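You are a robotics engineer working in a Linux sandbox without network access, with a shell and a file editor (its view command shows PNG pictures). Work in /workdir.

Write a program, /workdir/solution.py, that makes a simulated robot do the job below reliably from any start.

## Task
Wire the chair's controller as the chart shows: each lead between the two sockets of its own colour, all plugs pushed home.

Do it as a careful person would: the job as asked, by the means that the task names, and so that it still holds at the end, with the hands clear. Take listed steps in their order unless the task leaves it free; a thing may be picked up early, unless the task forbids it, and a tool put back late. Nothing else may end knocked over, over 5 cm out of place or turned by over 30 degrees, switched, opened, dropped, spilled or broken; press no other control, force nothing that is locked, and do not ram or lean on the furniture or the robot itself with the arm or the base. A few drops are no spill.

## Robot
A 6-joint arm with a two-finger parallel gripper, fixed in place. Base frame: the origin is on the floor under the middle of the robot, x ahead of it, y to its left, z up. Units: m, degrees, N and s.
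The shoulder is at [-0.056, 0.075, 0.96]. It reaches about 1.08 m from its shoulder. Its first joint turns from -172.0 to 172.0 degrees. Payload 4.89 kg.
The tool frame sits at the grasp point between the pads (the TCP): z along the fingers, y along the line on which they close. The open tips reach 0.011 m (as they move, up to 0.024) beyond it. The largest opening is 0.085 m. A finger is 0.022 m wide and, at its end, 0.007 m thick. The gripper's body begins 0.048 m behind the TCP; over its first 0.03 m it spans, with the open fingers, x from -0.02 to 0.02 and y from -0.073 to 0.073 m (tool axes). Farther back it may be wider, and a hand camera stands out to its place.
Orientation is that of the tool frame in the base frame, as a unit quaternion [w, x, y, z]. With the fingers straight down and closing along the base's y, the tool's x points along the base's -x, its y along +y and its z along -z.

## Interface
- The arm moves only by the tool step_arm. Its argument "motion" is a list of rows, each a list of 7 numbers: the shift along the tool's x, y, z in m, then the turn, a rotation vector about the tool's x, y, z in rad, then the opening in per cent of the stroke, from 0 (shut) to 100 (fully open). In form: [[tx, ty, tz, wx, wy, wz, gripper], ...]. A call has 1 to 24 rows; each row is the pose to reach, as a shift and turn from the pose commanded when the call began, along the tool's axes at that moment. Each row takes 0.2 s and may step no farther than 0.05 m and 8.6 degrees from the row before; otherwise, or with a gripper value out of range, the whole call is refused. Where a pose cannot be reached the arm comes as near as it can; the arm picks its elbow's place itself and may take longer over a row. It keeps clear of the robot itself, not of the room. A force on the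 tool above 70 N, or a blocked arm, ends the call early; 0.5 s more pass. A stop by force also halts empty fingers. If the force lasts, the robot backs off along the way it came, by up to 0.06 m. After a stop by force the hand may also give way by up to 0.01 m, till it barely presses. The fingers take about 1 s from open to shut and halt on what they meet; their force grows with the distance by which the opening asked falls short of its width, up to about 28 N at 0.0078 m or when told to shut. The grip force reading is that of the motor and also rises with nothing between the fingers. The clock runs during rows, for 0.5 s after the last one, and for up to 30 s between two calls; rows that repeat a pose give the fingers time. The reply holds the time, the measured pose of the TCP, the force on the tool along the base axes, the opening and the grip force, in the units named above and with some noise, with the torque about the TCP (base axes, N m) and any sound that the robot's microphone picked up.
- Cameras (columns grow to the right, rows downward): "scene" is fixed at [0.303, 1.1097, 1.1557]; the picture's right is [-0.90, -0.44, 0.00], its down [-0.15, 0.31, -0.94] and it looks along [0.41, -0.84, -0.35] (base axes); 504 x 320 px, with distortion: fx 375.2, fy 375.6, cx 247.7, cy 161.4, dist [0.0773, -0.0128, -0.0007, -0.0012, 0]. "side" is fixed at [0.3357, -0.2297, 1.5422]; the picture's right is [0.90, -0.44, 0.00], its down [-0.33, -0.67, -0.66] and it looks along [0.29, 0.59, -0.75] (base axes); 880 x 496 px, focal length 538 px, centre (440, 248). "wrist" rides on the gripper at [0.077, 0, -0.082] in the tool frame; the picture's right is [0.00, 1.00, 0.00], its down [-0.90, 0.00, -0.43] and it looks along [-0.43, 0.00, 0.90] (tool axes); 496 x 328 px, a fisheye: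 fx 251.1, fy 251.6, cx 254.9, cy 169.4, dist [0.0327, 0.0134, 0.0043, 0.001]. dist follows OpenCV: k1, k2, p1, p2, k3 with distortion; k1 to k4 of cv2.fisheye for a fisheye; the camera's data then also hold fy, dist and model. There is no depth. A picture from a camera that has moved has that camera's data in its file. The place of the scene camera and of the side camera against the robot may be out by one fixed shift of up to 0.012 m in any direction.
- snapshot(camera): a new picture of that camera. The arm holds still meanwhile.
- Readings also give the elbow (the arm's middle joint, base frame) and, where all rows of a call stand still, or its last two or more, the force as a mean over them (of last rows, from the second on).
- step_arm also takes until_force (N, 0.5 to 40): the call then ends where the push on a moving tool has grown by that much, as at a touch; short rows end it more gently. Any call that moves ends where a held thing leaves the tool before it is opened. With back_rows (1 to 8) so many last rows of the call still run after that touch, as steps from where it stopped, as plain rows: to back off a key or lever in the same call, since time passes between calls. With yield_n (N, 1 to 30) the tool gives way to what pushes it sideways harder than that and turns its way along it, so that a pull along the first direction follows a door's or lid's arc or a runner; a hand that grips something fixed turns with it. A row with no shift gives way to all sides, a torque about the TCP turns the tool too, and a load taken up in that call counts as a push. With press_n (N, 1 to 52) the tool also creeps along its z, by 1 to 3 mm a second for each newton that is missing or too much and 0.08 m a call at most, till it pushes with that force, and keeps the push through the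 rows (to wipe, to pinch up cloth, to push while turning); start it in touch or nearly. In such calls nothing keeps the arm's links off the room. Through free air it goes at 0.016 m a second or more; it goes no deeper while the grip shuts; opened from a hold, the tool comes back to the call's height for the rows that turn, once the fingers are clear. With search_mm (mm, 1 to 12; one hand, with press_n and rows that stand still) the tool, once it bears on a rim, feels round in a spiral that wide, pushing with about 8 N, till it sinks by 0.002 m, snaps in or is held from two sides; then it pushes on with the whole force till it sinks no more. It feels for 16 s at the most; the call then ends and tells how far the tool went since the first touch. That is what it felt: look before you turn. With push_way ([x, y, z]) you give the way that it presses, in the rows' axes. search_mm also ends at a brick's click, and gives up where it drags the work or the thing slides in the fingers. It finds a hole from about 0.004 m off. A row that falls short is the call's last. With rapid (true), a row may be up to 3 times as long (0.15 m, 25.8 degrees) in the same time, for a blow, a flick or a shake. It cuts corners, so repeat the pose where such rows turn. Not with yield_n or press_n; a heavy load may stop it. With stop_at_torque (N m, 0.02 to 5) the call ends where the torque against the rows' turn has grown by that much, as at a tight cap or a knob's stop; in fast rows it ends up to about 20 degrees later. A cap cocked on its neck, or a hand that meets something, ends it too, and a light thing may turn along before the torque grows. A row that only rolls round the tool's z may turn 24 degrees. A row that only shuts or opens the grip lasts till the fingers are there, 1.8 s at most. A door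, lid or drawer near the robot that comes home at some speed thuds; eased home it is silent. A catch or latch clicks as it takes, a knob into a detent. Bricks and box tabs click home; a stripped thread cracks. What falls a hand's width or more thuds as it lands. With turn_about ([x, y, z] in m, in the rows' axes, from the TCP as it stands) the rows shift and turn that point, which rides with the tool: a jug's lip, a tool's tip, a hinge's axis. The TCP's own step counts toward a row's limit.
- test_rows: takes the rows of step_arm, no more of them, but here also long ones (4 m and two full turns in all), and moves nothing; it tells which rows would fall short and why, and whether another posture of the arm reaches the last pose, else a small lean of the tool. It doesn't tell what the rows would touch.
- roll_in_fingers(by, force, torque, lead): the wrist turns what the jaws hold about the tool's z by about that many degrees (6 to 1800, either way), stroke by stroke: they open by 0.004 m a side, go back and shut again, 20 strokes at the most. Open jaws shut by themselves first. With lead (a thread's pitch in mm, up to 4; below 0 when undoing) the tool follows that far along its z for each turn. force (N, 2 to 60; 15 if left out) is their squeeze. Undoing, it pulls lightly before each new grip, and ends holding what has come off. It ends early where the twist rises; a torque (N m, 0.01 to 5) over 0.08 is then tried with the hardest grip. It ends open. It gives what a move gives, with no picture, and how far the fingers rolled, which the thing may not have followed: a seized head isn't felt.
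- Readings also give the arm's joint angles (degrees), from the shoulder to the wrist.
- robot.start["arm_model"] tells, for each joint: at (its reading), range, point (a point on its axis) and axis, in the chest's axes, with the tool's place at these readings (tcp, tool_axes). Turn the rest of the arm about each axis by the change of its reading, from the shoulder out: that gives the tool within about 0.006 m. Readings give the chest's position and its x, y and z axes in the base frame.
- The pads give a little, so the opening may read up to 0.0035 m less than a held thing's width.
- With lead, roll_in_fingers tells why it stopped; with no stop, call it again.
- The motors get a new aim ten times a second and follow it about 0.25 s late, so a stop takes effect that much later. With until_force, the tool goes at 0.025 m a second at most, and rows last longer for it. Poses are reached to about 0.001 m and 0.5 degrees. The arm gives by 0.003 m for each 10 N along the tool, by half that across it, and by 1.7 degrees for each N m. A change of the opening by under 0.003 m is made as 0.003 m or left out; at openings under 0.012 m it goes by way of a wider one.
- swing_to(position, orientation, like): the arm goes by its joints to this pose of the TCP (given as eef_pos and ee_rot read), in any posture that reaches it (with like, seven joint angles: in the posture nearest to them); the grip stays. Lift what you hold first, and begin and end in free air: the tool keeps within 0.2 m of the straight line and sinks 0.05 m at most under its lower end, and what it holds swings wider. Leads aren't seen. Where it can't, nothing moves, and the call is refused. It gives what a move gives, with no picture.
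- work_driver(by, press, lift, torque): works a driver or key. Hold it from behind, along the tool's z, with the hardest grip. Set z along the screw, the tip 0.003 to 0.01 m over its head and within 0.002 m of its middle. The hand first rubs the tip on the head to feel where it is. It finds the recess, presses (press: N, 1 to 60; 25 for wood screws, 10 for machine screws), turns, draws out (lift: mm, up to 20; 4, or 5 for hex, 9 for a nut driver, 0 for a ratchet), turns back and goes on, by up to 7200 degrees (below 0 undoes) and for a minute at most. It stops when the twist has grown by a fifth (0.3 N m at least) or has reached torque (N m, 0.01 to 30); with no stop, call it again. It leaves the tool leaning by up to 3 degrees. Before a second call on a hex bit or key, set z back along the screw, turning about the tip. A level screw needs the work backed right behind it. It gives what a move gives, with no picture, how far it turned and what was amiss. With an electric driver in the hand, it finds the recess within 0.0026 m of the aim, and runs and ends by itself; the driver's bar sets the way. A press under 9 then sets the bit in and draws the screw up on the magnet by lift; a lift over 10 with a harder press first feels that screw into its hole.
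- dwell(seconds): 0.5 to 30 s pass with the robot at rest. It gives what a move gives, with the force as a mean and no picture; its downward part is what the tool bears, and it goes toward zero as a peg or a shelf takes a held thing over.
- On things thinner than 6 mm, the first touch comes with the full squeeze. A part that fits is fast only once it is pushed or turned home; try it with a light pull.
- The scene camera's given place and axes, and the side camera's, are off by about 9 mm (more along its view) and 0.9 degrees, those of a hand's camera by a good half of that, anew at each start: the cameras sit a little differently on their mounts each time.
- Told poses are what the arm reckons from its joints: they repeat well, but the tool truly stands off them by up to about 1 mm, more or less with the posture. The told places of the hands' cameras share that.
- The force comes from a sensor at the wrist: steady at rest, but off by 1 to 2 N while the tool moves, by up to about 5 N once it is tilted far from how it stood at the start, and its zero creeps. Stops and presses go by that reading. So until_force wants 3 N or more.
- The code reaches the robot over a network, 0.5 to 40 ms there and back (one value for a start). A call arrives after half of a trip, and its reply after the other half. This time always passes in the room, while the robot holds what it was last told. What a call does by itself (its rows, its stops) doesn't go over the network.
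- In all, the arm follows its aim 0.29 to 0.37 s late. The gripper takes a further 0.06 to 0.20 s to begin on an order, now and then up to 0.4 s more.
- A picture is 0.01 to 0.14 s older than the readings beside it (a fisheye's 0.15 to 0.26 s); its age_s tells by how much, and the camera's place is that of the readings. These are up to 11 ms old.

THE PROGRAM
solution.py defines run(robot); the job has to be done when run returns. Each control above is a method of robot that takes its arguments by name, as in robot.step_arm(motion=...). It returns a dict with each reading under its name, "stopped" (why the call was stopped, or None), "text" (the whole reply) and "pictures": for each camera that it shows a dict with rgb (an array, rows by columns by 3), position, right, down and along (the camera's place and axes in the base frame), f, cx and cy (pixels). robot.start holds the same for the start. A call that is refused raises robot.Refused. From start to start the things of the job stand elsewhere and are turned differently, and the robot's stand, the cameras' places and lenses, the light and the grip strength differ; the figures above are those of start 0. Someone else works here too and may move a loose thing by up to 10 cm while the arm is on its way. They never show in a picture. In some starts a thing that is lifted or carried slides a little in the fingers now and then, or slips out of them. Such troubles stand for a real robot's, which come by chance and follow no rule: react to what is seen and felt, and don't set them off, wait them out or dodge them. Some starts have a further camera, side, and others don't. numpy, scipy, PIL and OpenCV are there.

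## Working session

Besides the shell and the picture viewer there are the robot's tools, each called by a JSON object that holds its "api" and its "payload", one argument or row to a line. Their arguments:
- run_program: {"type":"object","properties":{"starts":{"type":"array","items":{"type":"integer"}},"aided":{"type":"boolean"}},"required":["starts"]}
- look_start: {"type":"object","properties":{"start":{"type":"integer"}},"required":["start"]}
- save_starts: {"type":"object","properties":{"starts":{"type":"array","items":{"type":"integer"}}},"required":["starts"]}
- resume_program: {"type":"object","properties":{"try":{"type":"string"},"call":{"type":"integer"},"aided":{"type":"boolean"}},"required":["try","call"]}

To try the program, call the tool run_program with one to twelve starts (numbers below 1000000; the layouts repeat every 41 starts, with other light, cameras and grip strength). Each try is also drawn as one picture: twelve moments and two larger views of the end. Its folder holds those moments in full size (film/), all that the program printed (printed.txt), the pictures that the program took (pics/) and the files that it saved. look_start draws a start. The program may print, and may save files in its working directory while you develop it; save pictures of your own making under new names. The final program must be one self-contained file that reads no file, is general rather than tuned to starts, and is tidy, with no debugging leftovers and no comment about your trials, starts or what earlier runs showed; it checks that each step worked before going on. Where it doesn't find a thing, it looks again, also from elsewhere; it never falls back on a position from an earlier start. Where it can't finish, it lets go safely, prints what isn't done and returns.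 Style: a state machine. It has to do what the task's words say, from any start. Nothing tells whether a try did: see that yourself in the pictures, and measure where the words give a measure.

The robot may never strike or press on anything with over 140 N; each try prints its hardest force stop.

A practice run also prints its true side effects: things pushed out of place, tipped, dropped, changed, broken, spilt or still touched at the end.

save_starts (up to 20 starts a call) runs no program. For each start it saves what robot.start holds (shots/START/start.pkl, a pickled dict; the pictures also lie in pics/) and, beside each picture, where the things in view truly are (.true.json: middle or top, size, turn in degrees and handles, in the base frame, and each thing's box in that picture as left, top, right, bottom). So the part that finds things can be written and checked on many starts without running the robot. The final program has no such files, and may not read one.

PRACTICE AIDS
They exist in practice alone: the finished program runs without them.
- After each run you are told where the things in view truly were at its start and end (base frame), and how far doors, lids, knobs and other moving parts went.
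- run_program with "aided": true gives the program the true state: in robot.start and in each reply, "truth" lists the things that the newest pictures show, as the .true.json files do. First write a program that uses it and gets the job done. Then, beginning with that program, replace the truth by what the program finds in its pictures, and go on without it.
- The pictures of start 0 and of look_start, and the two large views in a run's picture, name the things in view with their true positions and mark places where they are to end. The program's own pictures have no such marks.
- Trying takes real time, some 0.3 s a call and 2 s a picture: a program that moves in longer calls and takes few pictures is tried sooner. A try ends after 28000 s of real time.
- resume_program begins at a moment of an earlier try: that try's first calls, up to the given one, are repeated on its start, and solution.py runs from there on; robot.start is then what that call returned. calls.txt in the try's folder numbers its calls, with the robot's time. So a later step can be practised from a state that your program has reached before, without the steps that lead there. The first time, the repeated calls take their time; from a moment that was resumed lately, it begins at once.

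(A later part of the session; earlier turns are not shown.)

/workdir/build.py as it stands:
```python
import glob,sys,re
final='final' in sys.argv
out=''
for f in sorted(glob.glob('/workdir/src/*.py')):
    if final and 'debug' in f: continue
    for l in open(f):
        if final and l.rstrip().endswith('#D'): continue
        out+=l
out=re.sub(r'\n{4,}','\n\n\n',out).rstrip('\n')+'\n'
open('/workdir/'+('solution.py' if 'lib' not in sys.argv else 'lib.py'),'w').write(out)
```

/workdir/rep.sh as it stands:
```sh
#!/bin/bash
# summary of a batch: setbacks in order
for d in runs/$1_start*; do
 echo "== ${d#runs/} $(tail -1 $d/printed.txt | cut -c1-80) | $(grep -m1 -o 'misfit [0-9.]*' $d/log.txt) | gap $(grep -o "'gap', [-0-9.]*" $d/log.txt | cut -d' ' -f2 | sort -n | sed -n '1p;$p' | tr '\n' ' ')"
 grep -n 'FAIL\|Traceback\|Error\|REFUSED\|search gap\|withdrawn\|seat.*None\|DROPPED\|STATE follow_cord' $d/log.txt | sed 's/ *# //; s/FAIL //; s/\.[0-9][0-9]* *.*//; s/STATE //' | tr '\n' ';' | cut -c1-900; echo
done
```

```bash
cd /workdir && grep -v 'look\|option' runs/019_start59/log.txt | cut -c1-190 | head -90
```

```text
STATE survey 975.
STATE scan 975.
    mv 1 t 977.7 [0.6845, 0.5425, 0.9522] err [-0.2 -0.2 -0.4] [0.1 0.5 0.2] F [ 0.  -0.6 -0.6] w 0.0853  
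    mv 3 t 979.8 [0.6842, 0.3428, 0.953] err [-0.5  0.1  0.4] [-0.1  0.  -0.3] F [ 0.1  0.7 -0.2] w 0.0853  
    mv 5 t 981.8 [0.6849, 0.143, 0.9526] err [0.2 0.3 0. ] [ 0.1 -0.1  0.2] F [ 0.8  0.2 -0.5] w 0.0853  
    mv 7 t 983.9 [0.6848, -0.0575, 0.9524] err [ 0.1 -0.2 -0.2] [ 0.1 -0.1  0.2] F [ 0.3  0.5 -0.5] w 0.0853  
  # found 1 of 1 []
STATE choose 983.9
  # chosen red ('[0.613  0.2732 0.7474]', 26) to [0.8097 0.3341 0.7825]
STATE approach 983.9
    mv 9 t 986.9 [0.5915, 0.2623, 0.8661] err [ 1.1  0.3 -0.9] [-0.3 -0.1 -0.5] F [ 0.4 -0.6  0.5] w 0.0504  
    mv 10 t 988.1 [0.5909, 0.2622, 0.8291] err [0.5 0.2 0.1] [ 0.2 -0.  -0. ] F [ 0.5 -0.8  0.7] w 0.0504  
  # hover (0.93, '[0.6122 0.2714 0.7523]', 'roll', 37, 'err [0.4 0.2 0.3][36.9  0.9  0.1]')
  # grasp (np.float64(0.0), {'cant': 26, 'along': -0.005, 'lean': 20, 'yaw': 0, 'roll': 0, 'low': 0.0, 'high': 0.0})
STATE take 988.1
    mv 12 t 990.3 [0.6164, 0.2356, 0.8242] err [-0.  -0.2  0.1] [-0.   0.   0.4] F [ 0.8 -0.6 -0.4] w 0.0284  
    mv 13 t 991.7 [0.6167, 0.2354, 0.8222] err [ 0.3 -0.4 -0.2] [ 0.  -0.1 -0.1] F [ 1.2 -0.6  0.1] w 0.0284  
    mv 14 t 994.7 [0.6048, 0.2576, 0.7732] err [-0.6  0.5  0.3] [ 0.  -0.1 -0.1] F [ 1.2 -1.1 -0.1] w 0.0284 {'until_force': 5} 
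  # short [-0.6093  0.5377  0.3   ]
    mv 15 t 996.4 [0.6048, 0.2576, 0.7732] err [0. 0. 0.] [0. 0. 0.] F [ 1.1 -1.   0. ] w 0.02  
STATE carry 996.4
    mv 17 t 999.2 [0.5973, 0.2583, 0.8275] err [ 0.5  0.7 -0.3] [ 0. -0.  0.] F [ 1.4 -1.1 -0.9] w 0.02 {'until_force': 4.5} 
    mv 18 t 1001.6 [0.6375, 0.2769, 0.8279] err [-0.1 -0.4 -0.2] [0.  0.2 0.1] F [ 0.6 -1.2  0. ] w 0.02 {'until_force': 4.5} 
    mv 19 t 1004. [0.6783, 0.2962, 0.8288] err [ 0.4 -0.   0.1] [-0.   0.   0.1] F [ 0.6 -1.3  0. ] w 0.02 {'until_force': 4.5} 
    mv 20 t 1006.4 [0.7183, 0.3149, 0.8291] err [-0.1 -0.3 -0.3] [-0.1 -0.2 -0.2] F [-0.1 -1.   0.1] w 0.02 {'until_force': 4.5} 
    mv 21 t 1008.8 [0.7582, 0.3345, 0.8299] err [-0.3  0.4 -0. ] [-0.  -0.1  0.2] F [-0.1 -1.2  0. ] w 0.02 {'until_force': 4.5} 
    mv 22 t 1010.5 [0.7693, 0.3341, 0.805] err [-0.2 -0.   0.1] [-0.  -0.1  0.2] F [ 0.  -0.7  1. ] w 0.02 {'until_force': 4.5} 
STATE align 1010.5
  # in hand 0.9099 [-0.1872 -0.0427 -0.3641] [0.051  2.3509 0.3037] err [-0.7  0.1  1.2][ 0.   0.3 -0.5]
    mv 24 t 1012.1 [0.7707, 0.3337, 0.8051] err [-0.1 -0.6  0.3] [ 0.3  0.4 -0.5] F [ 0.2 -0.4  0.7] w 0.02  
STATE insert 1012.1
    mv 25 t 1013.2 [0.7756, 0.3347, 0.8057] err [-12.2   0.4   0.9] [-0.   0.3 -0.4] F [-0.6 -0.6  2.1] w 0.02 {'until_force': 12} ["stopped in row 2: the force on the tool changed by as muc
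  # probe gap 10.2467 False
STATE withdraw 1013.2
    mv 27 t 1014.5 [0.7689, 0.3341, 0.8052] err [ 0.1 -0.6 -0.5] [0. 0. 0.] F [ 0.5 -0.7  0.3] w 0.02 {'until_force': 22} 
  # withdrawn 16.9467
STATE align 1014.5
  # in hand 0.9173 [ 0.0001  0.2252 -0.006 ] [ 0.0771  0.4906 -0.0747] err [-0.3  0.1  1.8][ 0.   0.7 -0.5]
    mv 29 t 1016. [0.7704, 0.3347, 0.8041] err [-0.2  0.7 -0.5] [-0.2 -0.2  0.4] F [ 0.3 -0.8  0.4] w 0.02  
STATE insert 1016.
    mv 30 t 1017.1 [0.7755, 0.3339, 0.8047] err [-12.1  -0.1   0.1] [-0.2 -0.2  0.4] F [ 0.1 -0.6  1.9] w 0.02 {'until_force': 12} ["stopped in row 2: the force on the tool changed by as muc
  # probe gap 9.9887 False
    mv 32 t 1034.6 [0.7825, 0.3348, 0.808] err [7.  0.9 3.3] [ 0.   5.9 -0.8] F [-7.  -0.8  1. ] w 0.02 {'press_n': 9, 'search_mm': 4, 'push_way': [-0.9200246111546213, -0.003122709658453731
  # search gap 5.3514 False
    mv 33 t 1035.8 [0.7801, 0.3349, 0.8044] err [ 2.   0.4 -0.3] [-0.  -0.5 -0.2] F [-3.9 -8.6  2.1] w 0.02  
STATE push 1035.8
    mv 34 t 1037.3 [0.7851, 0.3353, 0.8056] err [-11.2   0.4   1.2] [-0.5  1.8  0.1] F [-4.3 -2.2  3.3] w 0.02 {'until_force': 32} ['heard: snap', "stopped in row 3: the force on the tool ch
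  # push gap 0.9305 True [-4.3 -2.2  3.3]
STATE release 1037.3
    mv 35 t 1038.5 [0.7851, 0.3353, 0.8056] err [ 0.4 -0.   0. ] [0. 0. 0.] F [-4.4 -2.3  3.6] w 0.02  
    mv 36 t 1040.6 [0.785, 0.3353, 0.8056] err [-0.1  0.   0. ] [-0.   0.   0.1] F [ 0.  -0.7  0.7] w 0.03  
    mv 37 t 1042.2 [0.7859, 0.3352, 0.8541] err [ 0.9 -0.1 -1.5] [0. 0. 0.] F [ 0.2 -0.8  0.2] w 0.03  
STATE inspect 1042.2
    mv 38 t 1043.6 [0.7743, 0.334, 0.8581] err [-0.4 -0.1  0.6] [ 0.1 -0.1 -0.2] F [ 0.3 -0.5 -0.2] w 0.05  
  # seat red (0.8, 'gap', -0.2, -0.3, 'err [-0.1 -0.4  0.5][-0.   0.1 -0.3]')
STATE scan 1043.6
STATE check_all 1043.6
    mv 40 t 1046.7 [0.7751, -0.0994, 0.8586] err [0.3 0.1 0.8] [ 0.1 -0.1 -0.2] F [ 0.5 -0.4 -0.4] w 0.05  
  # seat white (0.95, 'gap', -0.3, -0.5, 'err [-0.1  0.5  0.9][0.  1.4 0.5]')
    mv 42 t 1048.4 [0.7745, -0.0069, 0.857] err [-0.3  0.6 -0.5] [-0.4 -0.3  0.3] F [ 0.1 -0.9 -0.3] w 0.05  
  # seat green (0.91, 'gap', 0.1, -0.9, 'err [-0.4 -0.3  0.6][0.  0.3 0.1]')
    mv 44 t 1050.1 [0.7748, 0.0853, 0.8574] err [ 0.1 -0.1 -0.1] [ 0.  -0.1 -0.2] F [ 0.5 -0.4 -0.1] w 0.05  
  # seat yellow (0.84, 'gap', -0.5, 0.8, 'err [0.2 0.1 0.6][-0.1  0.7 -0.2]')
    mv 46 t 1051.6 [0.774, 0.1658, 0.8582] err [-0.6 -0.5  0.6] [ 0.1 -0.   0.4] F [ 0.6 -1.   0. ] w 0.05  
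  # seat white (0.86, 'gap', -0.1, 1.1, 'err [-0.2 -0.1  0.7][0.1 0.9 0.1]')
    mv 48 t 1052.9 [0.7745, 0.2085, 0.857] err [-0.1  0.3 -0.5] [-0.1  0.4 -0.2] F [ 0.3 -0.7  0.3] w 0.05  
  # seat yellow (0.8, 'gap', 2.1, 11.1, 'err [-0.5 -0.1  0.6][ 0.4  0.4 -0.9]')
  # FAIL check_all yellow
STATE inspect 1052.9
    mv 50 t 1054.2 [0.7748, 0.2082, 0.8583] err [ 0.2 -0.   0.8] [ 0.3 -0.1 -0.2] F [ 0.3 -0.6  0. ] w 0.05  
  # seat yellow (0.78, 'gap', 2.0, 10.7, 'err [-0.4 -0.   0.6][ 0.4  0.3 -1.3]')
  # FAIL inspect yellow
STATE regrip 1054.2
    mv 52 t 1055.7 [0.7825, 0.2083, 0.8566] err [-0.2  0.1 -0.5] [-0.2 -0.   0.3] F [ 0.2 -0.9  0.7] w 0.0368  
    mv 53 t 1057.1 [0.7825, 0.2083, 0.8566] err [-0.2  0.1 -0.5] [-0.2 -0.  -0.2] F [ 0.2 -0.8  0.5] w 0.0368  
    mv 54 t 1060.1 [0.783, 0.2079, 0.8018] err [ 0.3 -0.3 -0.3] [0.3 0.3 0.3] F [ 0.2 -0.2  0.7] w 0.0368 {'until_force': 5} 
  # short [ 0.3359 -0.3289 -0.2916]
    mv 55 t 1061.9 [0.7829, 0.208, 0.8019] err [-0.1  0.1  0.1] [0. 0. 0.] F [-0.1 -0.3  0.8] w 0.02  
STATE push 1061.9
    mv 56 t 1063.4 [0.7864, 0.2084, 0.8028] err [-9.6  0.4  0.9] [-0.1  0.9 -0.2] F [-5.3 -1.1  3.7] w 0.02 {'until_force': 32} ["stopped in row 3: the force on the tool changed by as much a
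  # push gap -1.0847 False [-5.3 -1.1  3.7]
STATE release 1063.4
    mv 57 t 1064.6 [0.7863, 0.2084, 0.8027] err [ 0.4 -0.  -0.1] [0. 0. 0.] F [-0.3 -0.4  2.8] w 0.02  
    mv 58 t 1066.2 [0.7862, 0.2085, 0.8017] err [-0.1  0.1 -1. ] [0. 0. 0.] F [ 0.  -0.5  1. ] w 0.03  
    mv 59 t 1067.8 [0.7863, 0.2087, 0.8523] err [0.1 0.2 0.6] [0. 0. 0.] F [ 0.6 -0.8 -0.1] w 0.03  
STATE inspect 1067.8
    mv 60 t 1069. [0.7747, 0.2083, 0.8575] err [ 0.1  0.1 -0. ] [-0.1 -0.1  0.1] F [ 0.7 -0.7 -0.4] w 0.05  
  # seat yellow (0.71, 'gap', -0.2, -0.2, 'err [-0.1  0.2  0.6][ 0.1  0.9 -0.2]')
STATE scan 1069.
STATE check_all 1069.
```

```bash
cd /workdir && python3 build.py && tail -5 solution.py
```

```text
    except Exception:  #D
        import traceback; log(traceback.format_exc()); print('CRASH')  #D
    dump()  #D
    return  #D
    Job(robot).run()
```

{"api": "run_program", "payload": {
  "starts": [47,48,49,50,51,52,53,54],
  "aided": true
}}

```text
start 47: the program ran to its end; ended at 546 s after 372 calls; force stops 0; side effects: none; picture: runs/020_start47/film.png
truly, at the start (base frame, m): red lead middle [0.592, 0.337, 0.743]; red plug middle [0.724, 0.348, 0.747], turned -63.0 degrees; red plug middle [0.676, 0.441, 0.747], turned -63.0 degrees; blue lead middle [0.677, 0.549, 0.743]; blue plug middle [0.795, 0.489, 0.747], turned -94.0 degrees; blue plug middle [0.802, 0.593, 0.747], turned -94.0 degrees; yellow lead middle [0.658, 0.345, 0.745]; yellow plug middle [0.79, 0.353, 0.747], turned -109.0 degrees; yellow plug middle [0.755, 0.254, 0.747], turned -112.0 degrees; green lead middle [0.668, 0.094, 0.743]; green plug middle [0.774, 0.173, 0.747], turned -77.0 degrees; green plug middle [0.798, 0.071, 0.747], turned -77.0 degrees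; white lead middle [0.69, -0.046, 0.743]; white plug middle [0.813, 0.003, 0.747], turned -91.0 degrees; white plug middle [0.81, -0.101, 0.747], turned -91.0 degrees
truly, at the end (base frame, m): red lead middle [0.73, 0.393, 0.761]; red plug middle [0.85, 0.335, 0.782], turned -90.0 degrees; red plug middle [0.85, 0.446, 0.782], turned -90.0 degrees; blue lead middle [0.754, 0.439, 0.77]; blue plug middle [0.85, 0.293, 0.782], turned -90.0 degrees; blue plug middle [0.85, 0.586, 0.782], turned -90.0 degrees; yellow lead middle [0.731, 0.145, 0.762]; yellow plug middle [0.85, 0.209, 0.782], turned -90.0 degrees; yellow plug middle [0.85, 0.085, 0.782], turned -90.0 degrees; green lead middle [0.747, 0.122, 0.761]; green plug middle [0.85, 0.25, 0.782], turned -90.0 degrees; green plug middle [0.85, -0.008, 0.782], turned -90.0 degrees; white lead middle [0.748, 0.034, 0.763]; white plug middle [0.85, 0.166, 0.782], turned -90.0 degrees; white plug middle [0.85, -0.1, 0.782], turned -90.0 degrees; limit switch middle [1.056, 0.752, 0.753], turned -90.0 degrees
All leads are wired.
1 546

start 48: the program ran to its end; ended at 531 s after 352 calls; force stops 0; side effects: none; picture: runs/020_start48/film.png
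truly, at the start (base frame, m): red lead middle [0.645, 0.359, 0.745]; red plug middle [0.734, 0.259, 0.747], turned -116.0 degrees; red plug middle [0.778, 0.354, 0.747], turned -113.0 degrees; blue lead middle [0.551, 0.481, 0.743]; blue plug middle [0.682, 0.504, 0.747], turned -57.0 degrees; blue plug middle [0.625, 0.591, 0.747], turned -57.0 degrees; yellow lead middle [0.635, 0.27, 0.743]; yellow plug middle [0.763, 0.305, 0.747], turned -98.0 degrees; yellow plug middle [0.748, 0.202, 0.747], turned -98.0 degrees; green lead middle [0.61, 0.077, 0.743]; green plug middle [0.723, 0.147, 0.747], turned -81.0 degrees; green plug middle [0.739, 0.045, 0.747], turned -81.0 degrees; white lead middle [0.688, -0.101, 0.743]; white plug middle [0.811, -0.051, 0.747], turned -91.0 degrees; white plug middle [0.809, -0.155, 0.747], turned -91.0 degrees
truly, at the end (base frame, m): red lead middle [0.73, 0.391, 0.762]; red plug middle [0.85, 0.335, 0.782], turned -90.0 degrees; red plug middle [0.85, 0.445, 0.782], turned -90.0 degrees; blue lead middle [0.754, 0.439, 0.771]; blue plug middle [0.85, 0.293, 0.782], turned -91.0 degrees; blue plug middle [0.85, 0.586, 0.782], turned -90.0 degrees; yellow lead middle [0.731, 0.147, 0.761]; yellow plug middle [0.85, 0.209, 0.782], turned -90.0 degrees; yellow plug middle [0.85, 0.086, 0.782], turned -90.0 degrees; green lead middle [0.746, 0.122, 0.765]; green plug middle [0.85, 0.25, 0.782], turned -90.0 degrees; green plug middle [0.85, -0.008, 0.782], turned -90.0 degrees; white lead middle [0.747, 0.034, 0.769]; white plug middle [0.85, 0.166, 0.782], turned -90.0 degrees; white plug middle [0.85, -0.1, 0.782], turned -90.0 degrees
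All leads are wired.
1 531

start 49: the program ran to its end; ended at 597 s after 401 calls; force stops 0; side effects: none; picture: runs/020_start49/film.png
truly, at the start (base frame, m): red lead middle [0.494, 0.441, 0.743]; red plug middle [0.601, 0.361, 0.747], turned -104.0 degrees; red plug middle [0.625, 0.462, 0.747], turned -104.0 degrees; blue lead middle [0.599, 0.531, 0.743]; blue plug middle [0.707, 0.443, 0.747], turned -97.0 degrees; blue plug middle [0.719, 0.546, 0.747], turned -97.0 degrees; yellow lead middle [0.571, 0.234, 0.743]; yellow plug middle [0.673, 0.311, 0.747], turned -72.0 degrees; yellow plug middle [0.705, 0.212, 0.747], turned -72.0 degrees; green lead middle [0.488, 0.07, 0.743]; green plug middle [0.582, 0.164, 0.747], turned -68.0 degrees; green plug middle [0.621, 0.068, 0.747], turned -68.0 degrees; white lead middle [0.595, -0.175, 0.743]; white plug middle [0.689, -0.082, 0.747], turned -68.0 degrees; white plug middle [0.727, -0.179, 0.747], turned -68.0 degrees
truly, at the end (base frame, m): red lead middle [0.63, 0.387, 0.762]; red plug middle [0.75, 0.334, 0.782], turned -90.0 degrees; red plug middle [0.75, 0.445, 0.782], turned -90.0 degrees; blue lead middle [0.657, 0.447, 0.762]; blue plug middle [0.75, 0.293, 0.782], turned -90.0 degrees; blue plug middle [0.75, 0.585, 0.782], turned -90.0 degrees; yellow lead middle [0.631, 0.152, 0.762]; yellow plug middle [0.75, 0.208, 0.782], turned -90.0 degrees; yellow plug middle [0.75, 0.085, 0.782], turned -90.0 degrees; green lead middle [0.645, 0.122, 0.765]; green plug middle [0.75, 0.25, 0.782], turned -90.0 degrees; green plug middle [0.75, -0.008, 0.782], turned -90.0 degrees; white lead middle [0.646, 0.034, 0.769]; white plug middle [0.75, 0.166, 0.782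], turned -90.0 degrees; white plug middle [0.75, -0.1, 0.782], turned -90.0 degrees
All leads are wired.
2 597

start 50: the program ran to its end; ended at 516 s after 356 calls; force stops 0; side effects: none; picture: runs/020_start50/film.png
truly, at the start (base frame, m): red lead middle [0.572, 0.415, 0.745]; red plug middle [0.702, 0.429, 0.747], turned -61.0 degrees; red plug middle [0.655, 0.521, 0.747], turned -57.0 degrees; blue lead middle [0.542, 0.708, 0.743]; blue plug middle [0.606, 0.592, 0.747], turned -128.0 degrees; blue plug middle [0.67, 0.673, 0.747], turned -128.0 degrees; yellow lead middle [0.599, 0.315, 0.744]; yellow plug middle [0.73, 0.331, 0.747], turned -104.0 degrees; yellow plug middle [0.702, 0.232, 0.747], turned -107.0 degrees; green lead middle [0.614, 0.14, 0.744]; green plug middle [0.746, 0.187, 0.747], turned -104.0 degrees; green plug middle [0.721, 0.086, 0.747], turned -104.0 degrees; white lead middle [0.519, 0.018, 0.743]; white plug middle [0.61, 0.115, 0.747], turned -66.0 degrees; white plug middle [0.651, 0.018, 0.747], turned -67.0 degrees
truly, at the end (base frame, m): red lead middle [0.696, 0.398, 0.764]; red plug middle [0.8, 0.384, 0.782], turned -90.0 degrees; red plug middle [0.8, 0.495, 0.782], turned -90.0 degrees; blue lead middle [0.704, 0.489, 0.769]; blue plug middle [0.8, 0.342, 0.782], turned -90.0 degrees; blue plug middle [0.8, 0.635, 0.782], turned -90.0 degrees; yellow lead middle [0.696, 0.238, 0.762]; yellow plug middle [0.8, 0.258, 0.782], turned -91.0 degrees; yellow plug middle [0.8, 0.135, 0.782], turned -91.0 degrees; green lead middle [0.698, 0.162, 0.763]; green plug middle [0.8, 0.3, 0.782], turned -89.0 degrees; green plug middle [0.8, 0.042, 0.782], turned -91.0 degrees; white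 lead middle [0.697, 0.084, 0.766]; white plug middle [0.8, 0.216, 0.782], turned -90.0 degrees; white plug middle [0.8, -0.05, 0.782], turned -90.0 degrees
All leads are wired.
0 516

start 51: the program ran to its end; ended at 522 s after 348 calls; force stops 0; side effects: none; picture: runs/020_start51/film.png
truly, at the start (base frame, m): red lead middle [0.61, 0.423, 0.743]; red plug middle [0.74, 0.399, 0.747], turned -78.0 degrees; red plug middle [0.718, 0.5, 0.747], turned -78.0 degrees; blue lead middle [0.589, 0.685, 0.743]; blue plug middle [0.671, 0.58, 0.747], turned -119.0 degrees; blue plug middle [0.721, 0.671, 0.747], turned -119.0 degrees; yellow lead middle [0.679, 0.352, 0.747]; yellow plug middle [0.766, 0.449, 0.747], turned -62.0 degrees; yellow plug middle [0.814, 0.357, 0.747], turned -62.0 degrees; green lead middle [0.574, 0.3, 0.743]; green plug middle [0.705, 0.277, 0.747], turned -123.0 degrees; green plug middle [0.648, 0.19, 0.747], turned -123.0 degrees; white lead middle [0.667, 0.079, 0.743]; white plug middle [0.799, 0.09, 0.747], turned -108.0 degrees; white plug middle [0.766, -0.009, 0.747], turned -108.0 degrees
truly, at the end (base frame, m): red lead middle [0.73, 0.438, 0.761]; red plug middle [0.85, 0.384, 0.782], turned -90.0 degrees; red plug middle [0.85, 0.495, 0.782], turned -90.0 degrees; blue lead middle [0.754, 0.488, 0.771]; blue plug middle [0.85, 0.342, 0.782], turned -90.0 degrees; blue plug middle [0.85, 0.635, 0.782], turned -90.0 degrees; yellow lead middle [0.731, 0.201, 0.763]; yellow plug middle [0.85, 0.258, 0.782], turned -90.0 degrees; yellow plug middle [0.85, 0.135, 0.782], turned -90.0 degrees; green lead middle [0.746, 0.172, 0.762]; green plug middle [0.85, 0.3, 0.782], turned -90.0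 degrees; green plug middle [0.85, 0.042, 0.782], turned -90.0 degrees; white lead middle [0.749, 0.084, 0.761]; white plug middle [0.85, 0.216, 0.782], turned -90.0 degrees; white plug middle [0.85, -0.05, 0.782], turned -90.0 degrees; limit switch middle [1.143, 0.758, 0.753], turned -92.0 degrees
All leads are wired.
0 522

start 52: the program ran to its end; ended at 546 s after 367 calls; force stops 0; side effects: none; picture: runs/020_start52/film.png
truly, at the start (base frame, m): red lead middle [0.569, 0.302, 0.743]; red plug middle [0.693, 0.257, 0.747], turned -87.0 degrees; red plug middle [0.688, 0.36, 0.747], turned -87.0 degrees; blue lead middle [0.509, 0.642, 0.743]; blue plug middle [0.605, 0.55, 0.747], turned -111.0 degrees; blue plug middle [0.642, 0.647, 0.747], turned -111.0 degrees; yellow lead middle [0.572, 0.244, 0.744]; yellow plug middle [0.692, 0.299, 0.747], turned -89.0 degrees; yellow plug middle [0.695, 0.195, 0.747], turned -89.0 degrees; green lead middle [0.547, 0.096, 0.743]; green plug middle [0.677, 0.121, 0.747], turned -102.0 degrees; green plug middle [0.655, 0.02, 0.747], turned -102.0 degrees; white lead middle [0.562, -0.046, 0.743]; white plug middle [0.693, -0.067, 0.747], turned -122.0 degrees; white plug middle [0.638, -0.155, 0.747], turned -122.0 degrees
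truly, at the end (base frame, m): red lead middle [0.63, 0.392, 0.761]; red plug middle [0.75, 0.334, 0.782], turned -90.0 degrees; red plug middle [0.75, 0.445, 0.782], turned -90.0 degrees; blue lead middle [0.654, 0.438, 0.771]; blue plug middle [0.75, 0.292, 0.782], turned -90.0 degrees; blue plug middle [0.75, 0.585, 0.782], turned -90.0 degrees; yellow lead middle [0.631, 0.147, 0.761]; yellow plug middle [0.75, 0.208, 0.782], turned -90.0 degrees; yellow plug middle [0.75, 0.085, 0.782], turned -90.0 degrees; green lead middle [0.646, 0.122, 0.764]; green plug middle [0.75, 0.25, 0.782], turned -90.0 degrees; green plug middle [0.75, -0.008, 0.782], turned -90.0 degrees; white lead middle [0.647, 0.034, 0.767]; white plug middle [0.75, 0.166, 0.782], turned -89.0 degrees; white plug middle [0.75, -0.1, 0.782], turned -90.0 degrees
All leads are wired.
0 546

start 53: the program ran to its end; ended at 550 s after 366 calls; force stops 0; side effects: none; picture: runs/020_start53/film.png
truly, at the start (base frame, m): red lead middle [0.471, 0.396, 0.744]; red plug middle [0.602, 0.399, 0.747], turned -68.0 degrees; red plug middle [0.561, 0.499, 0.747], turned -61.0 degrees; blue lead middle [0.484, 0.494, 0.743]; blue plug middle [0.615, 0.459, 0.747], turned -81.0 degrees; blue plug middle [0.595, 0.561, 0.747], turned -81.0 degrees; yellow lead middle [0.463, 0.291, 0.745]; yellow plug middle [0.584, 0.337, 0.747], turned -93.0 degrees; yellow plug middle [0.586, 0.239, 0.747], turned -93.0 degrees; green lead middle [0.466, 0.193, 0.745]; green plug middle [0.568, 0.284, 0.747], turned -69.0 degrees; green plug middle [0.595, 0.184, 0.747], turned -72.0 degrees; white lead middle [0.505, -0.087, 0.743]; white plug middle [0.618, -0.018, 0.747],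 turned -82.0 degrees; white plug middle [0.633, -0.121, 0.747], turned -82.0 degrees
truly, at the end (base frame, m): red lead middle [0.58, 0.442, 0.762]; red plug middle [0.7, 0.384, 0.782], turned -90.0 degrees; red plug middle [0.7, 0.495, 0.782], turned -90.0 degrees; blue lead middle [0.605, 0.488, 0.768]; blue plug middle [0.7, 0.342, 0.782], turned -90.0 degrees; blue plug middle [0.7, 0.635, 0.782], turned -90.0 degrees; yellow lead middle [0.594, 0.173, 0.76]; yellow plug middle [0.7, 0.258, 0.782], turned -90.0 degrees; yellow plug middle [0.7, 0.135, 0.782], turned -90.0 degrees; green lead middle [0.596, 0.17, 0.763]; green plug middle [0.7, 0.3, 0.782], turned -89.0 degrees; green plug middle [0.7, 0.042, 0.782], turned -90.0 degrees; white lead middle [0.597, 0.084, 0.767]; white plug middle [0.7, 0.216, 0.782], turned -90.0 degrees; white plug middle [0.7, -0.05, 0.782], turned -90.0 degrees; limit switch middle [0.906, 0.802, 0.753], turned -90.0 degrees
All leads are wired.
0 550

start 54: the program ran to its end; ended at 506 s after 344 calls; force stops 0; side effects: none; picture: runs/020_start54/film.png
truly, at the start (base frame, m): red lead middle [0.652, 0.442, 0.743]; red plug middle [0.759, 0.364, 0.747], turned -103.0 degrees; red plug middle [0.783, 0.465, 0.747], turned -103.0 degrees; blue lead middle [0.648, 0.658, 0.743]; blue plug middle [0.72, 0.546, 0.747], turned -124.0 degrees; blue plug middle [0.778, 0.632, 0.747], turned -124.0 degrees; yellow lead middle [0.637, 0.299, 0.743]; yellow plug middle [0.769, 0.307, 0.747], turned -110.0 degrees; yellow plug middle [0.734, 0.209, 0.747], turned -110.0 degrees; green lead middle [0.688, 0.041, 0.743]; green plug middle [0.791, 0.123, 0.747], turned -75.0 degrees; green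 plug middle [0.819, 0.023, 0.747], turned -75.0 degrees; white lead middle [0.66, -0.168, 0.743]; white plug middle [0.761, -0.082, 0.747], turned -73.0 degrees; white plug middle [0.792, -0.182, 0.747], turned -73.0 degrees
truly, at the end (base frame, m): red lead middle [0.73, 0.387, 0.761]; red plug middle [0.85, 0.334, 0.782], turned -90.0 degrees; red plug middle [0.85, 0.445, 0.782], turned -90.0 degrees; blue lead middle [0.754, 0.438, 0.771]; blue plug middle [0.85, 0.292, 0.782], turned -90.0 degrees; blue plug middle [0.85, 0.585, 0.782], turned -90.0 degrees; yellow lead middle [0.731, 0.147, 0.761]; yellow plug middle [0.85, 0.208, 0.782], turned -90.0 degrees; yellow plug middle [0.85, 0.085, 0.782], turned -90.0 degrees; green lead middle [0.746, 0.122, 0.765]; green plug middle [0.85, 0.25, 0.782], turned -90.0 degrees; green plug middle [0.85, -0.008, 0.782], turned -90.0 degrees; white lead middle [0.747, 0.034, 0.768]; white plug middle [0.85, 0.166, 0.782], turned -90.0 degrees; white plug middle [0.85, -0.1, 0.782], turned -90.0 degrees; limit switch middle [1.056, 0.752, 0.753], turned -90.0 degrees
All leads are wired.
0 506
```

```bash
cd /workdir && ./rep.sh 020; grep -h "# hover" runs/020_start*/log.txt | grep -o "'roll', [-0-9]*" | sort | uniq -c | sort -k3 -n | tr '\n' ';'
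```

```text
== 020_start47 1 546 | misfit 0.1261 | gap -0.8 0.4 
243:hoist white;350:withdrawn 16;

== 020_start48 1 531 | misfit 0.1532 | gap -0.7 6.5 
252:inspect red;

== 020_start49 2 597 | misfit 0.0672 | gap -0.6 0.3 
463:hoist red;609:hoist white;

== 020_start50 0 516 | misfit 0.1588 | gap -0.7 0.6 

== 020_start51 0 522 | misfit 0.091 | gap -0.6 0.0 

== 020_start52 0 546 | misfit 0.0774 | gap -0.6 0.7 
133:withdrawn 16;310:withdrawn 16;427:withdrawn 17;437:search gap 6;

== 020_start53 0 550 | misfit 0.1412 | gap -0.7 0.2 
75:withdrawn 17;85:search gap 4;148:withdrawn 16;158:search gap 5;331:withdrawn 17;550:withdrawn 17;

== 020_start54 0 506 | misfit 0.0969 | gap -0.6 0.9 
76:withdrawn 16;

      1 'roll', -2;      7 'roll', -1;     64 'roll', 0;     11 'roll', 1;
```

{"api": "run_program", "payload": {
  "starts": [55,59,60,82,83,84,85,86],
  "aided": true
}}

```text
start 55: the program ran to its end; ended at 605 s after 416 calls; force stops 0; side effects: none; picture: runs/021_start55/film.png
truly, at the start (base frame, m): red lead middle [0.504, 0.381, 0.743]; red plug middle [0.61, 0.301, 0.747], turned -104.0 degrees; red plug middle [0.635, 0.402, 0.747], turned -104.0 degrees; blue lead middle [0.505, 0.564, 0.743]; blue plug middle [0.633, 0.53, 0.747], turned -82.0 degrees; blue plug middle [0.618, 0.633, 0.747], turned -82.0 degrees; yellow lead middle [0.467, 0.143, 0.745]; yellow plug middle [0.555, 0.243, 0.747], turned -65.0 degrees; yellow plug middle [0.6, 0.149, 0.747], turned -64.0 degrees; green lead middle [0.546, 0.131, 0.743]; green plug middle [0.665, 0.187, 0.747], turned -88.0 degrees; green plug middle [0.67, 0.083, 0.747], turned -89.0 degrees; white lead middle [0.42, 0.028, 0.743]; white plug middle [0.555, 0.029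, 0.747], turned -108.0 degrees; white plug middle [0.511, -0.065, 0.747], turned -114.0 degrees
truly, at the end (base frame, m): red lead middle [0.58, 0.337, 0.761]; red plug middle [0.7, 0.284, 0.782], turned -90.0 degrees; red plug middle [0.7, 0.395, 0.782], turned -90.0 degrees; blue lead middle [0.604, 0.388, 0.771]; blue plug middle [0.7, 0.242, 0.782], turned -90.0 degrees; blue plug middle [0.7, 0.535, 0.782], turned -90.0 degrees; yellow lead middle [0.585, 0.089, 0.763]; yellow plug middle [0.7, 0.158, 0.782], turned -90.0 degrees; yellow plug middle [0.7, 0.035, 0.782], turned -90.0 degrees; green lead middle [0.596, 0.071, 0.761]; green plug middle [0.7, 0.2, 0.782], turned -89.0 degrees; green plug middle [0.7, -0.058, 0.782], turned -90.0 degrees; white lead middle [0.598, -0.016, 0.764]; white plug middle [0.7, 0.116, 0.782], turned -90.0 degrees; white plug middle [0.7, -0.15, 0.782], turned -91.0 degrees; limit switch middle [0.906, 0.702, 0.753], turned -90.0 degrees
All leads are wired.
2 605

start 59: the program ran to its end; ended at 663 s after 454 calls; force stops 0; side effects: none; picture: runs/021_start59/film.png
truly, at the start (base frame, m): red lead middle [0.595, 0.319, 0.743]; red plug middle [0.709, 0.247, 0.747], turned -98.0 degrees; red plug middle [0.723, 0.35, 0.747], turned -98.0 degrees; blue lead middle [0.637, 0.592, 0.743]; blue plug middle [0.738, 0.507, 0.747], turned -107.0 degrees; blue plug middle [0.769, 0.606, 0.747], turned -107.0 degrees; yellow lead middle [0.582, 0.229, 0.745]; yellow plug middle [0.687, 0.304, 0.747], turned -83.0 degrees; yellow plug middle [0.717, 0.196, 0.747], turned -80.0 degrees; green lead middle [0.569, 0.092, 0.746]; green plug middle [0.618, 0.225, 0.747], turned -38.0 degrees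; green plug middle [0.673, 0.146, 0.748], turned -32.0 degrees; white lead middle [0.573, 0.049, 0.743]; white plug middle [0.705, 0.068, 0.747], turned -104.0 degrees; white plug middle [0.677, -0.031, 0.747], turned -105.0 degrees
truly, at the end (base frame, m): red lead middle [0.68, 0.387, 0.761]; red plug middle [0.8, 0.334, 0.782], turned -90.0 degrees; red plug middle [0.8, 0.445, 0.782], turned -90.0 degrees; blue lead middle [0.704, 0.439, 0.771]; blue plug middle [0.8, 0.293, 0.782], turned -90.0 degrees; blue plug middle [0.8, 0.585, 0.782], turned -90.0 degrees; yellow lead middle [0.725, 0.085, 0.777]; yellow plug middle [0.8, 0.208, 0.782], turned -90.0 degrees; yellow plug middle [0.8, 0.085, 0.782], turned -89.0 degrees; green lead middle [0.697, 0.125, 0.763]; green plug middle [0.8, 0.25, 0.782], turned -90.0 degrees; green plug middle [0.8, -0.007, 0.782], turned -90.0 degrees; white lead middle [0.698, 0.033, 0.761]; white plug middle [0.8, 0.166, 0.782], turned -89.0 degrees; white plug middle [0.8, -0.1, 0.782], turned -91.0 degrees
All leads are wired.
4 663

start 60: the program ran to its end; ended at 583 s after 386 calls; force stops 0; side effects: none; picture: runs/021_start60/film.png
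truly, at the start (base frame, m): red lead middle [0.679, 0.467, 0.743]; red plug middle [0.805, 0.426, 0.747], turned -85.0 degrees; red plug middle [0.797, 0.529, 0.747], turned -85.0 degrees; blue lead middle [0.526, 0.506, 0.74]; blue plug middle [0.656, 0.477, 0.747], turned -80.0 degrees; blue plug middle [0.636, 0.58, 0.747], turned -80.0 degrees; yellow lead middle [0.632, 0.298, 0.743]; yellow plug middle [0.755, 0.347, 0.747], turned -92.0 degrees; yellow plug middle [0.752, 0.243, 0.747], turned -92.0 degrees; green lead middle [0.691, 0.137, 0.743]; green plug middle [0.814, 0.187, 0.747], turned -91.0 degrees; green plug middle [0.812, 0.083, 0.747], turned -91.0 degrees; white lead middle [0.591, 0.021, 0.744]; white plug middle [0.691, 0.107, 0.747], turned -71.0 degrees; white plug middle [0.723, 0.011, 0.747], turned -71.0 degrees
truly, at the end (base frame, m): red lead middle [0.73, 0.436, 0.761]; red plug middle [0.85, 0.384, 0.782], turned -90.0 degrees; red plug middle [0.85, 0.495, 0.782], turned -90.0 degrees; blue lead middle [0.754, 0.489, 0.771]; blue plug middle [0.85, 0.342, 0.782], turned -90.0 degrees; blue plug middle [0.85, 0.635, 0.782], turned -90.0 degrees; yellow lead middle [0.731, 0.199, 0.761]; yellow plug middle [0.85, 0.258, 0.782], turned -90.0 degrees; yellow plug middle [0.85, 0.135, 0.782], turned -90.0 degrees; green lead middle [0.746, 0.173, 0.765]; green plug middle [0.85, 0.3, 0.782], turned -90.0 degrees; green plug middle [0.85, 0.042, 0.782], turned -90.0 degrees; white lead middle [0.747, 0.084, 0.768]; white plug middle [0.85, 0.216, 0.782], turned -90.0 degrees; white plug middle [0.85, -0.05, 0.782], turned -90.0 degrees; limit switch middle [1.143, 0.758, 0.753], turned -92.0 degrees
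All leads are wired.
2 583

start 82: the program ran to its end; ended at 532 s after 365 calls; force stops 0; side effects: none; picture: runs/021_start82/film.png
truly, at the start (base frame, m): red lead middle [0.615, 0.517, 0.743]; red plug middle [0.73, 0.45, 0.747], turned -97.0 degrees; red plug middle [0.743, 0.553, 0.747], turned -97.0 degrees; blue lead middle [0.519, 0.631, 0.743]; blue plug middle [0.646, 0.595, 0.747], turned -83.0 degrees; blue plug middle [0.633, 0.698, 0.747], turned -83.0 degrees; yellow lead middle [0.648, 0.329, 0.743]; yellow plug middle [0.771, 0.377, 0.747], turned -92.0 degrees; yellow plug middle [0.768, 0.273, 0.747], turned -92.0 degrees; green lead middle [0.587, 0.201, 0.743]; green plug middle [0.706, 0.258, 0.747], turned -88.0 degrees; green plug middle [0.711, 0.154, 0.747], turned -88.0 degrees; white lead middle [0.548, 0.052, 0.743]; white plug middle [0.681, 0.059, 0.747], turned -110.0 degrees; white plug middle [0.645, -0.039, 0.747], turned -110.0 degrees
truly, at the end (base frame, m): red lead middle [0.68, 0.488, 0.762]; red plug middle [0.8, 0.434, 0.782], turned -90.0 degrees; red plug middle [0.8, 0.545, 0.782], turned -90.0 degrees; blue lead middle [0.704, 0.539, 0.771]; blue plug middle [0.8, 0.392, 0.782], turned -90.0 degrees; blue plug middle [0.8, 0.685, 0.782], turned -90.0 degrees; yellow lead middle [0.681, 0.246, 0.762]; yellow plug middle [0.8, 0.308, 0.782], turned -90.0 degrees; yellow plug middle [0.8, 0.185, 0.782], turned -90.0 degrees; green lead middle [0.695, 0.222, 0.766]; green plug middle [0.8, 0.35, 0.782], turned -90.0 degrees; green plug middle [0.8, 0.092, 0.782], turned -90.0 degrees; white lead middle [0.696, 0.134, 0.769]; white plug middle [0.8, 0.266, 0.782], turned -90.0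 degrees; white plug middle [0.8, 0.0, 0.782], turned -90.0 degrees; limit switch middle [1.006, 0.852, 0.753], turned -90.0 degrees
All leads are wired.
0 532

start 83: the program ran to its end; ended at 575 s after 394 calls; force stops 0; side effects: none; picture: runs/021_start83/film.png
truly, at the start (base frame, m): red lead middle [0.615, 0.57, 0.743]; red plug middle [0.717, 0.486, 0.747], turned -106.0 degrees; red plug middle [0.748, 0.585, 0.747], turned -108.0 degrees; blue lead middle [0.562, 0.644, 0.745]; blue plug middle [0.69, 0.632, 0.747], turned -69.0 degrees; blue plug middle [0.664, 0.735, 0.747], turned -70.0 degrees; yellow lead middle [0.575, 0.357, 0.743]; yellow plug middle [0.68, 0.437, 0.747], turned -76.0 degrees; yellow plug middle [0.706, 0.336, 0.747], turned -76.0 degrees; green lead middle [0.559, 0.193, 0.743]; green plug middle [0.672, 0.263, 0.747], turned -82.0 degrees; green plug middle [0.687, 0.16, 0.747], turned -82.0 degrees; white lead middle [0.547, 0.007, 0.743]; white plug middle [0.672, 0.05, 0.747], turned -94.0 degrees; white plug middle [0.665, -0.054, 0.747], turned -94.0 degrees
truly, at the end (base frame, m): red lead middle [0.68, 0.488, 0.761]; red plug middle [0.8, 0.434, 0.782], turned -90.0 degrees; red plug middle [0.8, 0.545, 0.782], turned -90.0 degrees; blue lead middle [0.704, 0.538, 0.771]; blue plug middle [0.8, 0.392, 0.782], turned -90.0 degrees; blue plug middle [0.8, 0.685, 0.782], turned -90.0 degrees; yellow lead middle [0.681, 0.246, 0.761]; yellow plug middle [0.8, 0.308, 0.782], turned -90.0 degrees; yellow plug middle [0.8, 0.185, 0.782], turned -90.0 degrees; green lead middle [0.696, 0.222, 0.765]; green plug middle [0.8, 0.35, 0.782], turned -90.0 degrees; green plug middle [0.8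, 0.092, 0.782], turned -90.0 degrees; white lead middle [0.697, 0.135, 0.768]; white plug middle [0.8, 0.266, 0.782], turned -90.0 degrees; white plug middle [0.8, 0.0, 0.782], turned -90.0 degrees
All leads are wired.
0 575

start 84: the program ran to its end; ended at 526 s after 348 calls; force stops 0; side effects: none; picture: runs/021_start84/film.png
truly, at the start (base frame, m): red lead middle [0.503, 0.479, 0.743]; red plug middle [0.635, 0.465, 0.747], turned -73.0 degrees; red plug middle [0.604, 0.565, 0.747], turned -73.0 degrees; blue lead middle [0.489, 0.658, 0.743]; blue plug middle [0.615, 0.616, 0.747], turned -85.0 degrees; blue plug middle [0.606, 0.72, 0.747], turned -85.0 degrees; yellow lead middle [0.562, 0.32, 0.745]; yellow plug middle [0.669, 0.381, 0.747], turned -92.0 degrees; yellow plug middle [0.697, 0.278, 0.747], turned -88.0 degrees; green lead middle [0.57, 0.311, 0.743]; green plug middle [0.704, 0.322, 0.747], turned -110.0 degrees; green plug middle [0.666, 0.224, 0.747], turned -103.0 degrees; white lead middle [0.603, -0.038, 0.743]; white plug middle [0.725, 0.015, 0.747], turned -90.0 degrees; white plug middle [0.725, -0.089, 0.747], turned -90.0 degrees
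truly, at the end (base frame, m): red lead middle [0.63, 0.488, 0.761]; red plug middle [0.75, 0.435, 0.782], turned -90.0 degrees; red plug middle [0.75, 0.546, 0.782], turned -90.0 degrees; blue lead middle [0.654, 0.539, 0.771]; blue plug middle [0.75, 0.393, 0.782], turned -90.0 degrees; blue plug middle [0.75, 0.686, 0.782], turned -90.0 degrees; yellow lead middle [0.631, 0.245, 0.761]; yellow plug middle [0.75, 0.308, 0.782], turned -90.0 degrees; yellow plug middle [0.75, 0.185, 0.782], turned -90.0 degrees; green lead middle [0.647, 0.222, 0.761]; green plug middle [0.75, 0.35, 0.782], turned -90.0 degrees; green plug middle [0.75, 0.092, 0.782], turned -90.0 degrees; white lead middle [0.647, 0.135, 0.766]; white plug middle [0.75, 0.266, 0.782], turned -90.0 degrees; white plug middle [0.75, 0.0, 0.782], turned -90.0 degrees; limit switch middle [0.956, 0.852, 0.753], turned -90.0 degrees
All leads are wired.
0 526

start 85: the program ran to its end; ended at 556 s after 380 calls; force stops 0; side effects: none; picture: runs/021_start85/film.png
truly, at the start (base frame, m): red lead middle [0.572, 0.284, 0.743]; red plug middle [0.679, 0.206, 0.747], turned -103.0 degrees; red plug middle [0.702, 0.307, 0.747], turned -103.0 degrees; blue lead middle [0.567, 0.571, 0.743]; blue plug middle [0.659, 0.474, 0.747], turned -114.0 degrees; blue plug middle [0.7, 0.57, 0.747], turned -114.0 degrees; yellow lead middle [0.686, 0.279, 0.744]; yellow plug middle [0.799, 0.337, 0.747], turned -82.0 degrees; yellow plug middle [0.813, 0.234, 0.747], turned -82.0 degrees; green lead middle [0.646, 0.149, 0.743]; green plug middle [0.783, 0.142, 0.747], turned -121.0 degrees; green plug middle [0.73, 0.053, 0.747], turned -121.0 degrees; white lead middle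 [0.667, -0.166, 0.743]; white plug middle [0.79, -0.115, 0.747], turned -91.0 degrees; white plug middle [0.789, -0.219, 0.747], turned -91.0 degrees
truly, at the end (base frame, m): red lead middle [0.73, 0.342, 0.761]; red plug middle [0.85, 0.284, 0.782], turned -90.0 degrees; red plug middle [0.85, 0.395, 0.782], turned -90.0 degrees; blue lead middle [0.754, 0.388, 0.771]; blue plug middle [0.85, 0.242, 0.782], turned -90.0 degrees; blue plug middle [0.85, 0.535, 0.782], turned -90.0 degrees; yellow lead middle [0.732, 0.103, 0.762]; yellow plug middle [0.85, 0.158, 0.782], turned -90.0 degrees; yellow plug middle [0.85, 0.035, 0.782], turned -90.0 degrees; green lead middle [0.747, 0.067, 0.761]; green plug middle [0.85, 0.2, 0.782], turned -90.0 degrees; green plug middle [0.85, -0.058, 0.782], turned -90.0 degrees; white lead middle [0.747, -0.016, 0.766]; white plug middle [0.85, 0.116, 0.782], turned -90.0 degrees; white plug middle [0.85, -0.15, 0.782], turned -90.0 degrees
All leads are wired.
0 556

start 86: the program ran to its end; ended at 621 s after 437 calls; force stops 0; side effects: none; picture: runs/021_start86/film.png
truly, at the start (base frame, m): red lead middle [0.466, 0.285, 0.743]; red plug middle [0.594, 0.251, 0.747], turned -82.0 degrees; red plug middle [0.579, 0.354, 0.747], turned -82.0 degrees; blue lead middle [0.544, 0.495, 0.743]; blue plug middle [0.663, 0.437, 0.747], turned -93.0 degrees; blue plug middle [0.668, 0.541, 0.747], turned -93.0 degrees; yellow lead middle [0.469, 0.245, 0.744]; yellow plug middle [0.584, 0.312, 0.747], turned -83.0 degrees; yellow plug middle [0.597, 0.209, 0.747], turned -83.0 degrees; green lead middle [0.533, 0.104, 0.743]; green plug middle [0.65, 0.167, 0.747], turned -85.0 degrees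; green plug middle [0.659, 0.064, 0.747], turned -85.0 degrees; white lead middle [0.401, 0.091, 0.743]; white plug middle [0.534, 0.095, 0.747], turned -111.0 degrees; white plug middle [0.495, -0.002, 0.747], turned -112.0 degrees
truly, at the end (base frame, m): red lead middle [0.58, 0.392, 0.762]; red plug middle [0.7, 0.334, 0.782], turned -90.0 degrees; red plug middle [0.7, 0.445, 0.782], turned -90.0 degrees; blue lead middle [0.606, 0.439, 0.764]; blue plug middle [0.7, 0.293, 0.782], turned -91.0 degrees; blue plug middle [0.7, 0.585, 0.782], turned -90.0 degrees; yellow lead middle [0.581, 0.15, 0.762]; yellow plug middle [0.7, 0.208, 0.782], turned -90.0 degrees; yellow plug middle [0.7, 0.085, 0.782], turned -90.0 degrees; green lead middle [0.597, 0.121, 0.761]; green plug middle [0.7, 0.25, 0.782], turned -90.0 degrees; green plug middle [0.7, -0.008, 0.782], turned -90.0 degrees; white lead middle [0.598, 0.034, 0.764]; white plug middle [0.7, 0.166, 0.782], turned -90.0 degrees; white plug middle [0.7, -0.1, 0.782], turned -91.0 degrees; limit switch middle [0.906, 0.752, 0.753], turned -90.0 degrees
All leads are wired.
2 621
```

```bash
cd /workdir; ./rep.sh 021; grep -h "# hover" runs/021_start*/log.txt | grep -o "'roll', [-0-9]*" | sort | uniq -c | sort -k3 -n | tr '\n' ';'; grep -n "seat\|FAIL\|push gap\|probe gap" runs/020_start48/log.txt | sed -n '1,40p' | cut -c1-160 | grep -B6 -A6 FAIL
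```

```text
== 021_start55 2 605 | misfit 0.1981 | gap -0.9 -0.2 
244:hoist white;402:withdrawn 17;519:withdrawn 17;629:hoist yellow;678:withdrawn 16;

== 021_start59 4 663 | misfit 0.1137 | gap -1.2 0.1 
297:withdrawn 16;307:search gap 4;555:hover green;575:hover green;595:follow_cord 493;643:hoist green;684:hoist green;

== 021_start60 2 583 | misfit 0.0861 | gap -0.4 1.3 
548:hoist white;589:hoist white;

== 021_start82 0 532 | misfit 0.1005 | gap -0.6 0.5 
75:withdrawn 17;85:search gap 4;364:withdrawn 17;486:withdrawn 17;496:search gap 7;

== 021_start83 0 575 | misfit 0.1057 | gap -0.7 0.7 
506:withdrawn 16;516:search gap 4;

== 021_start84 0 526 | misfit 0.0887 | gap -0.4 0.6 
564:withdrawn 16;

== 021_start85 0 556 | misfit 0.2378 | gap -0.5 0.5 
439:withdrawn 16;

== 021_start86 2 621 | misfit 0.1298 | gap -0.8 0.8 
351:hoist white;363:seat yellow None;366:seat white None;369:seat yellow None;378:seat red None;381:seat red None;537:hoist yellow;549:seat yellow None;564:seat red None;567:seat red None;

      1 'roll', -2;     11 'roll', -1;     69 'roll', 0;      6 'roll', 1;193:    look 33 seat call 106
194:  # seat red (0.9, 'gap', -0.4, -0.0, 'err [0.5 0.9 0.4][-0.  -0.5  0.1]')
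241:  # probe gap 7.7923 False
244:  # push gap 4.7342 True [ 3.7 -1.9  0.8]
250:    look 41 seat call 137
251:  # seat red (0.83, 'gap', 6.5, 0.7, 'err [0.8 0.2 0.6][-0.   0.8  0.8]')
252:  # FAIL inspect red
261:  # push gap 0.0857 False [-3.8 -1.9  1.7]
267:    look 42 seat call 146
268:  # seat red (0.72, 'gap', -0.5, 0.3, 'err [ 0.8 -0.6  0.6][-0.1 -0.7  0.4]')
311:  # probe gap 1.7703 True
314:  # push gap -0.2967 True [-26.5  -0.7   4.6]
321:    look 50 seat call 175
```

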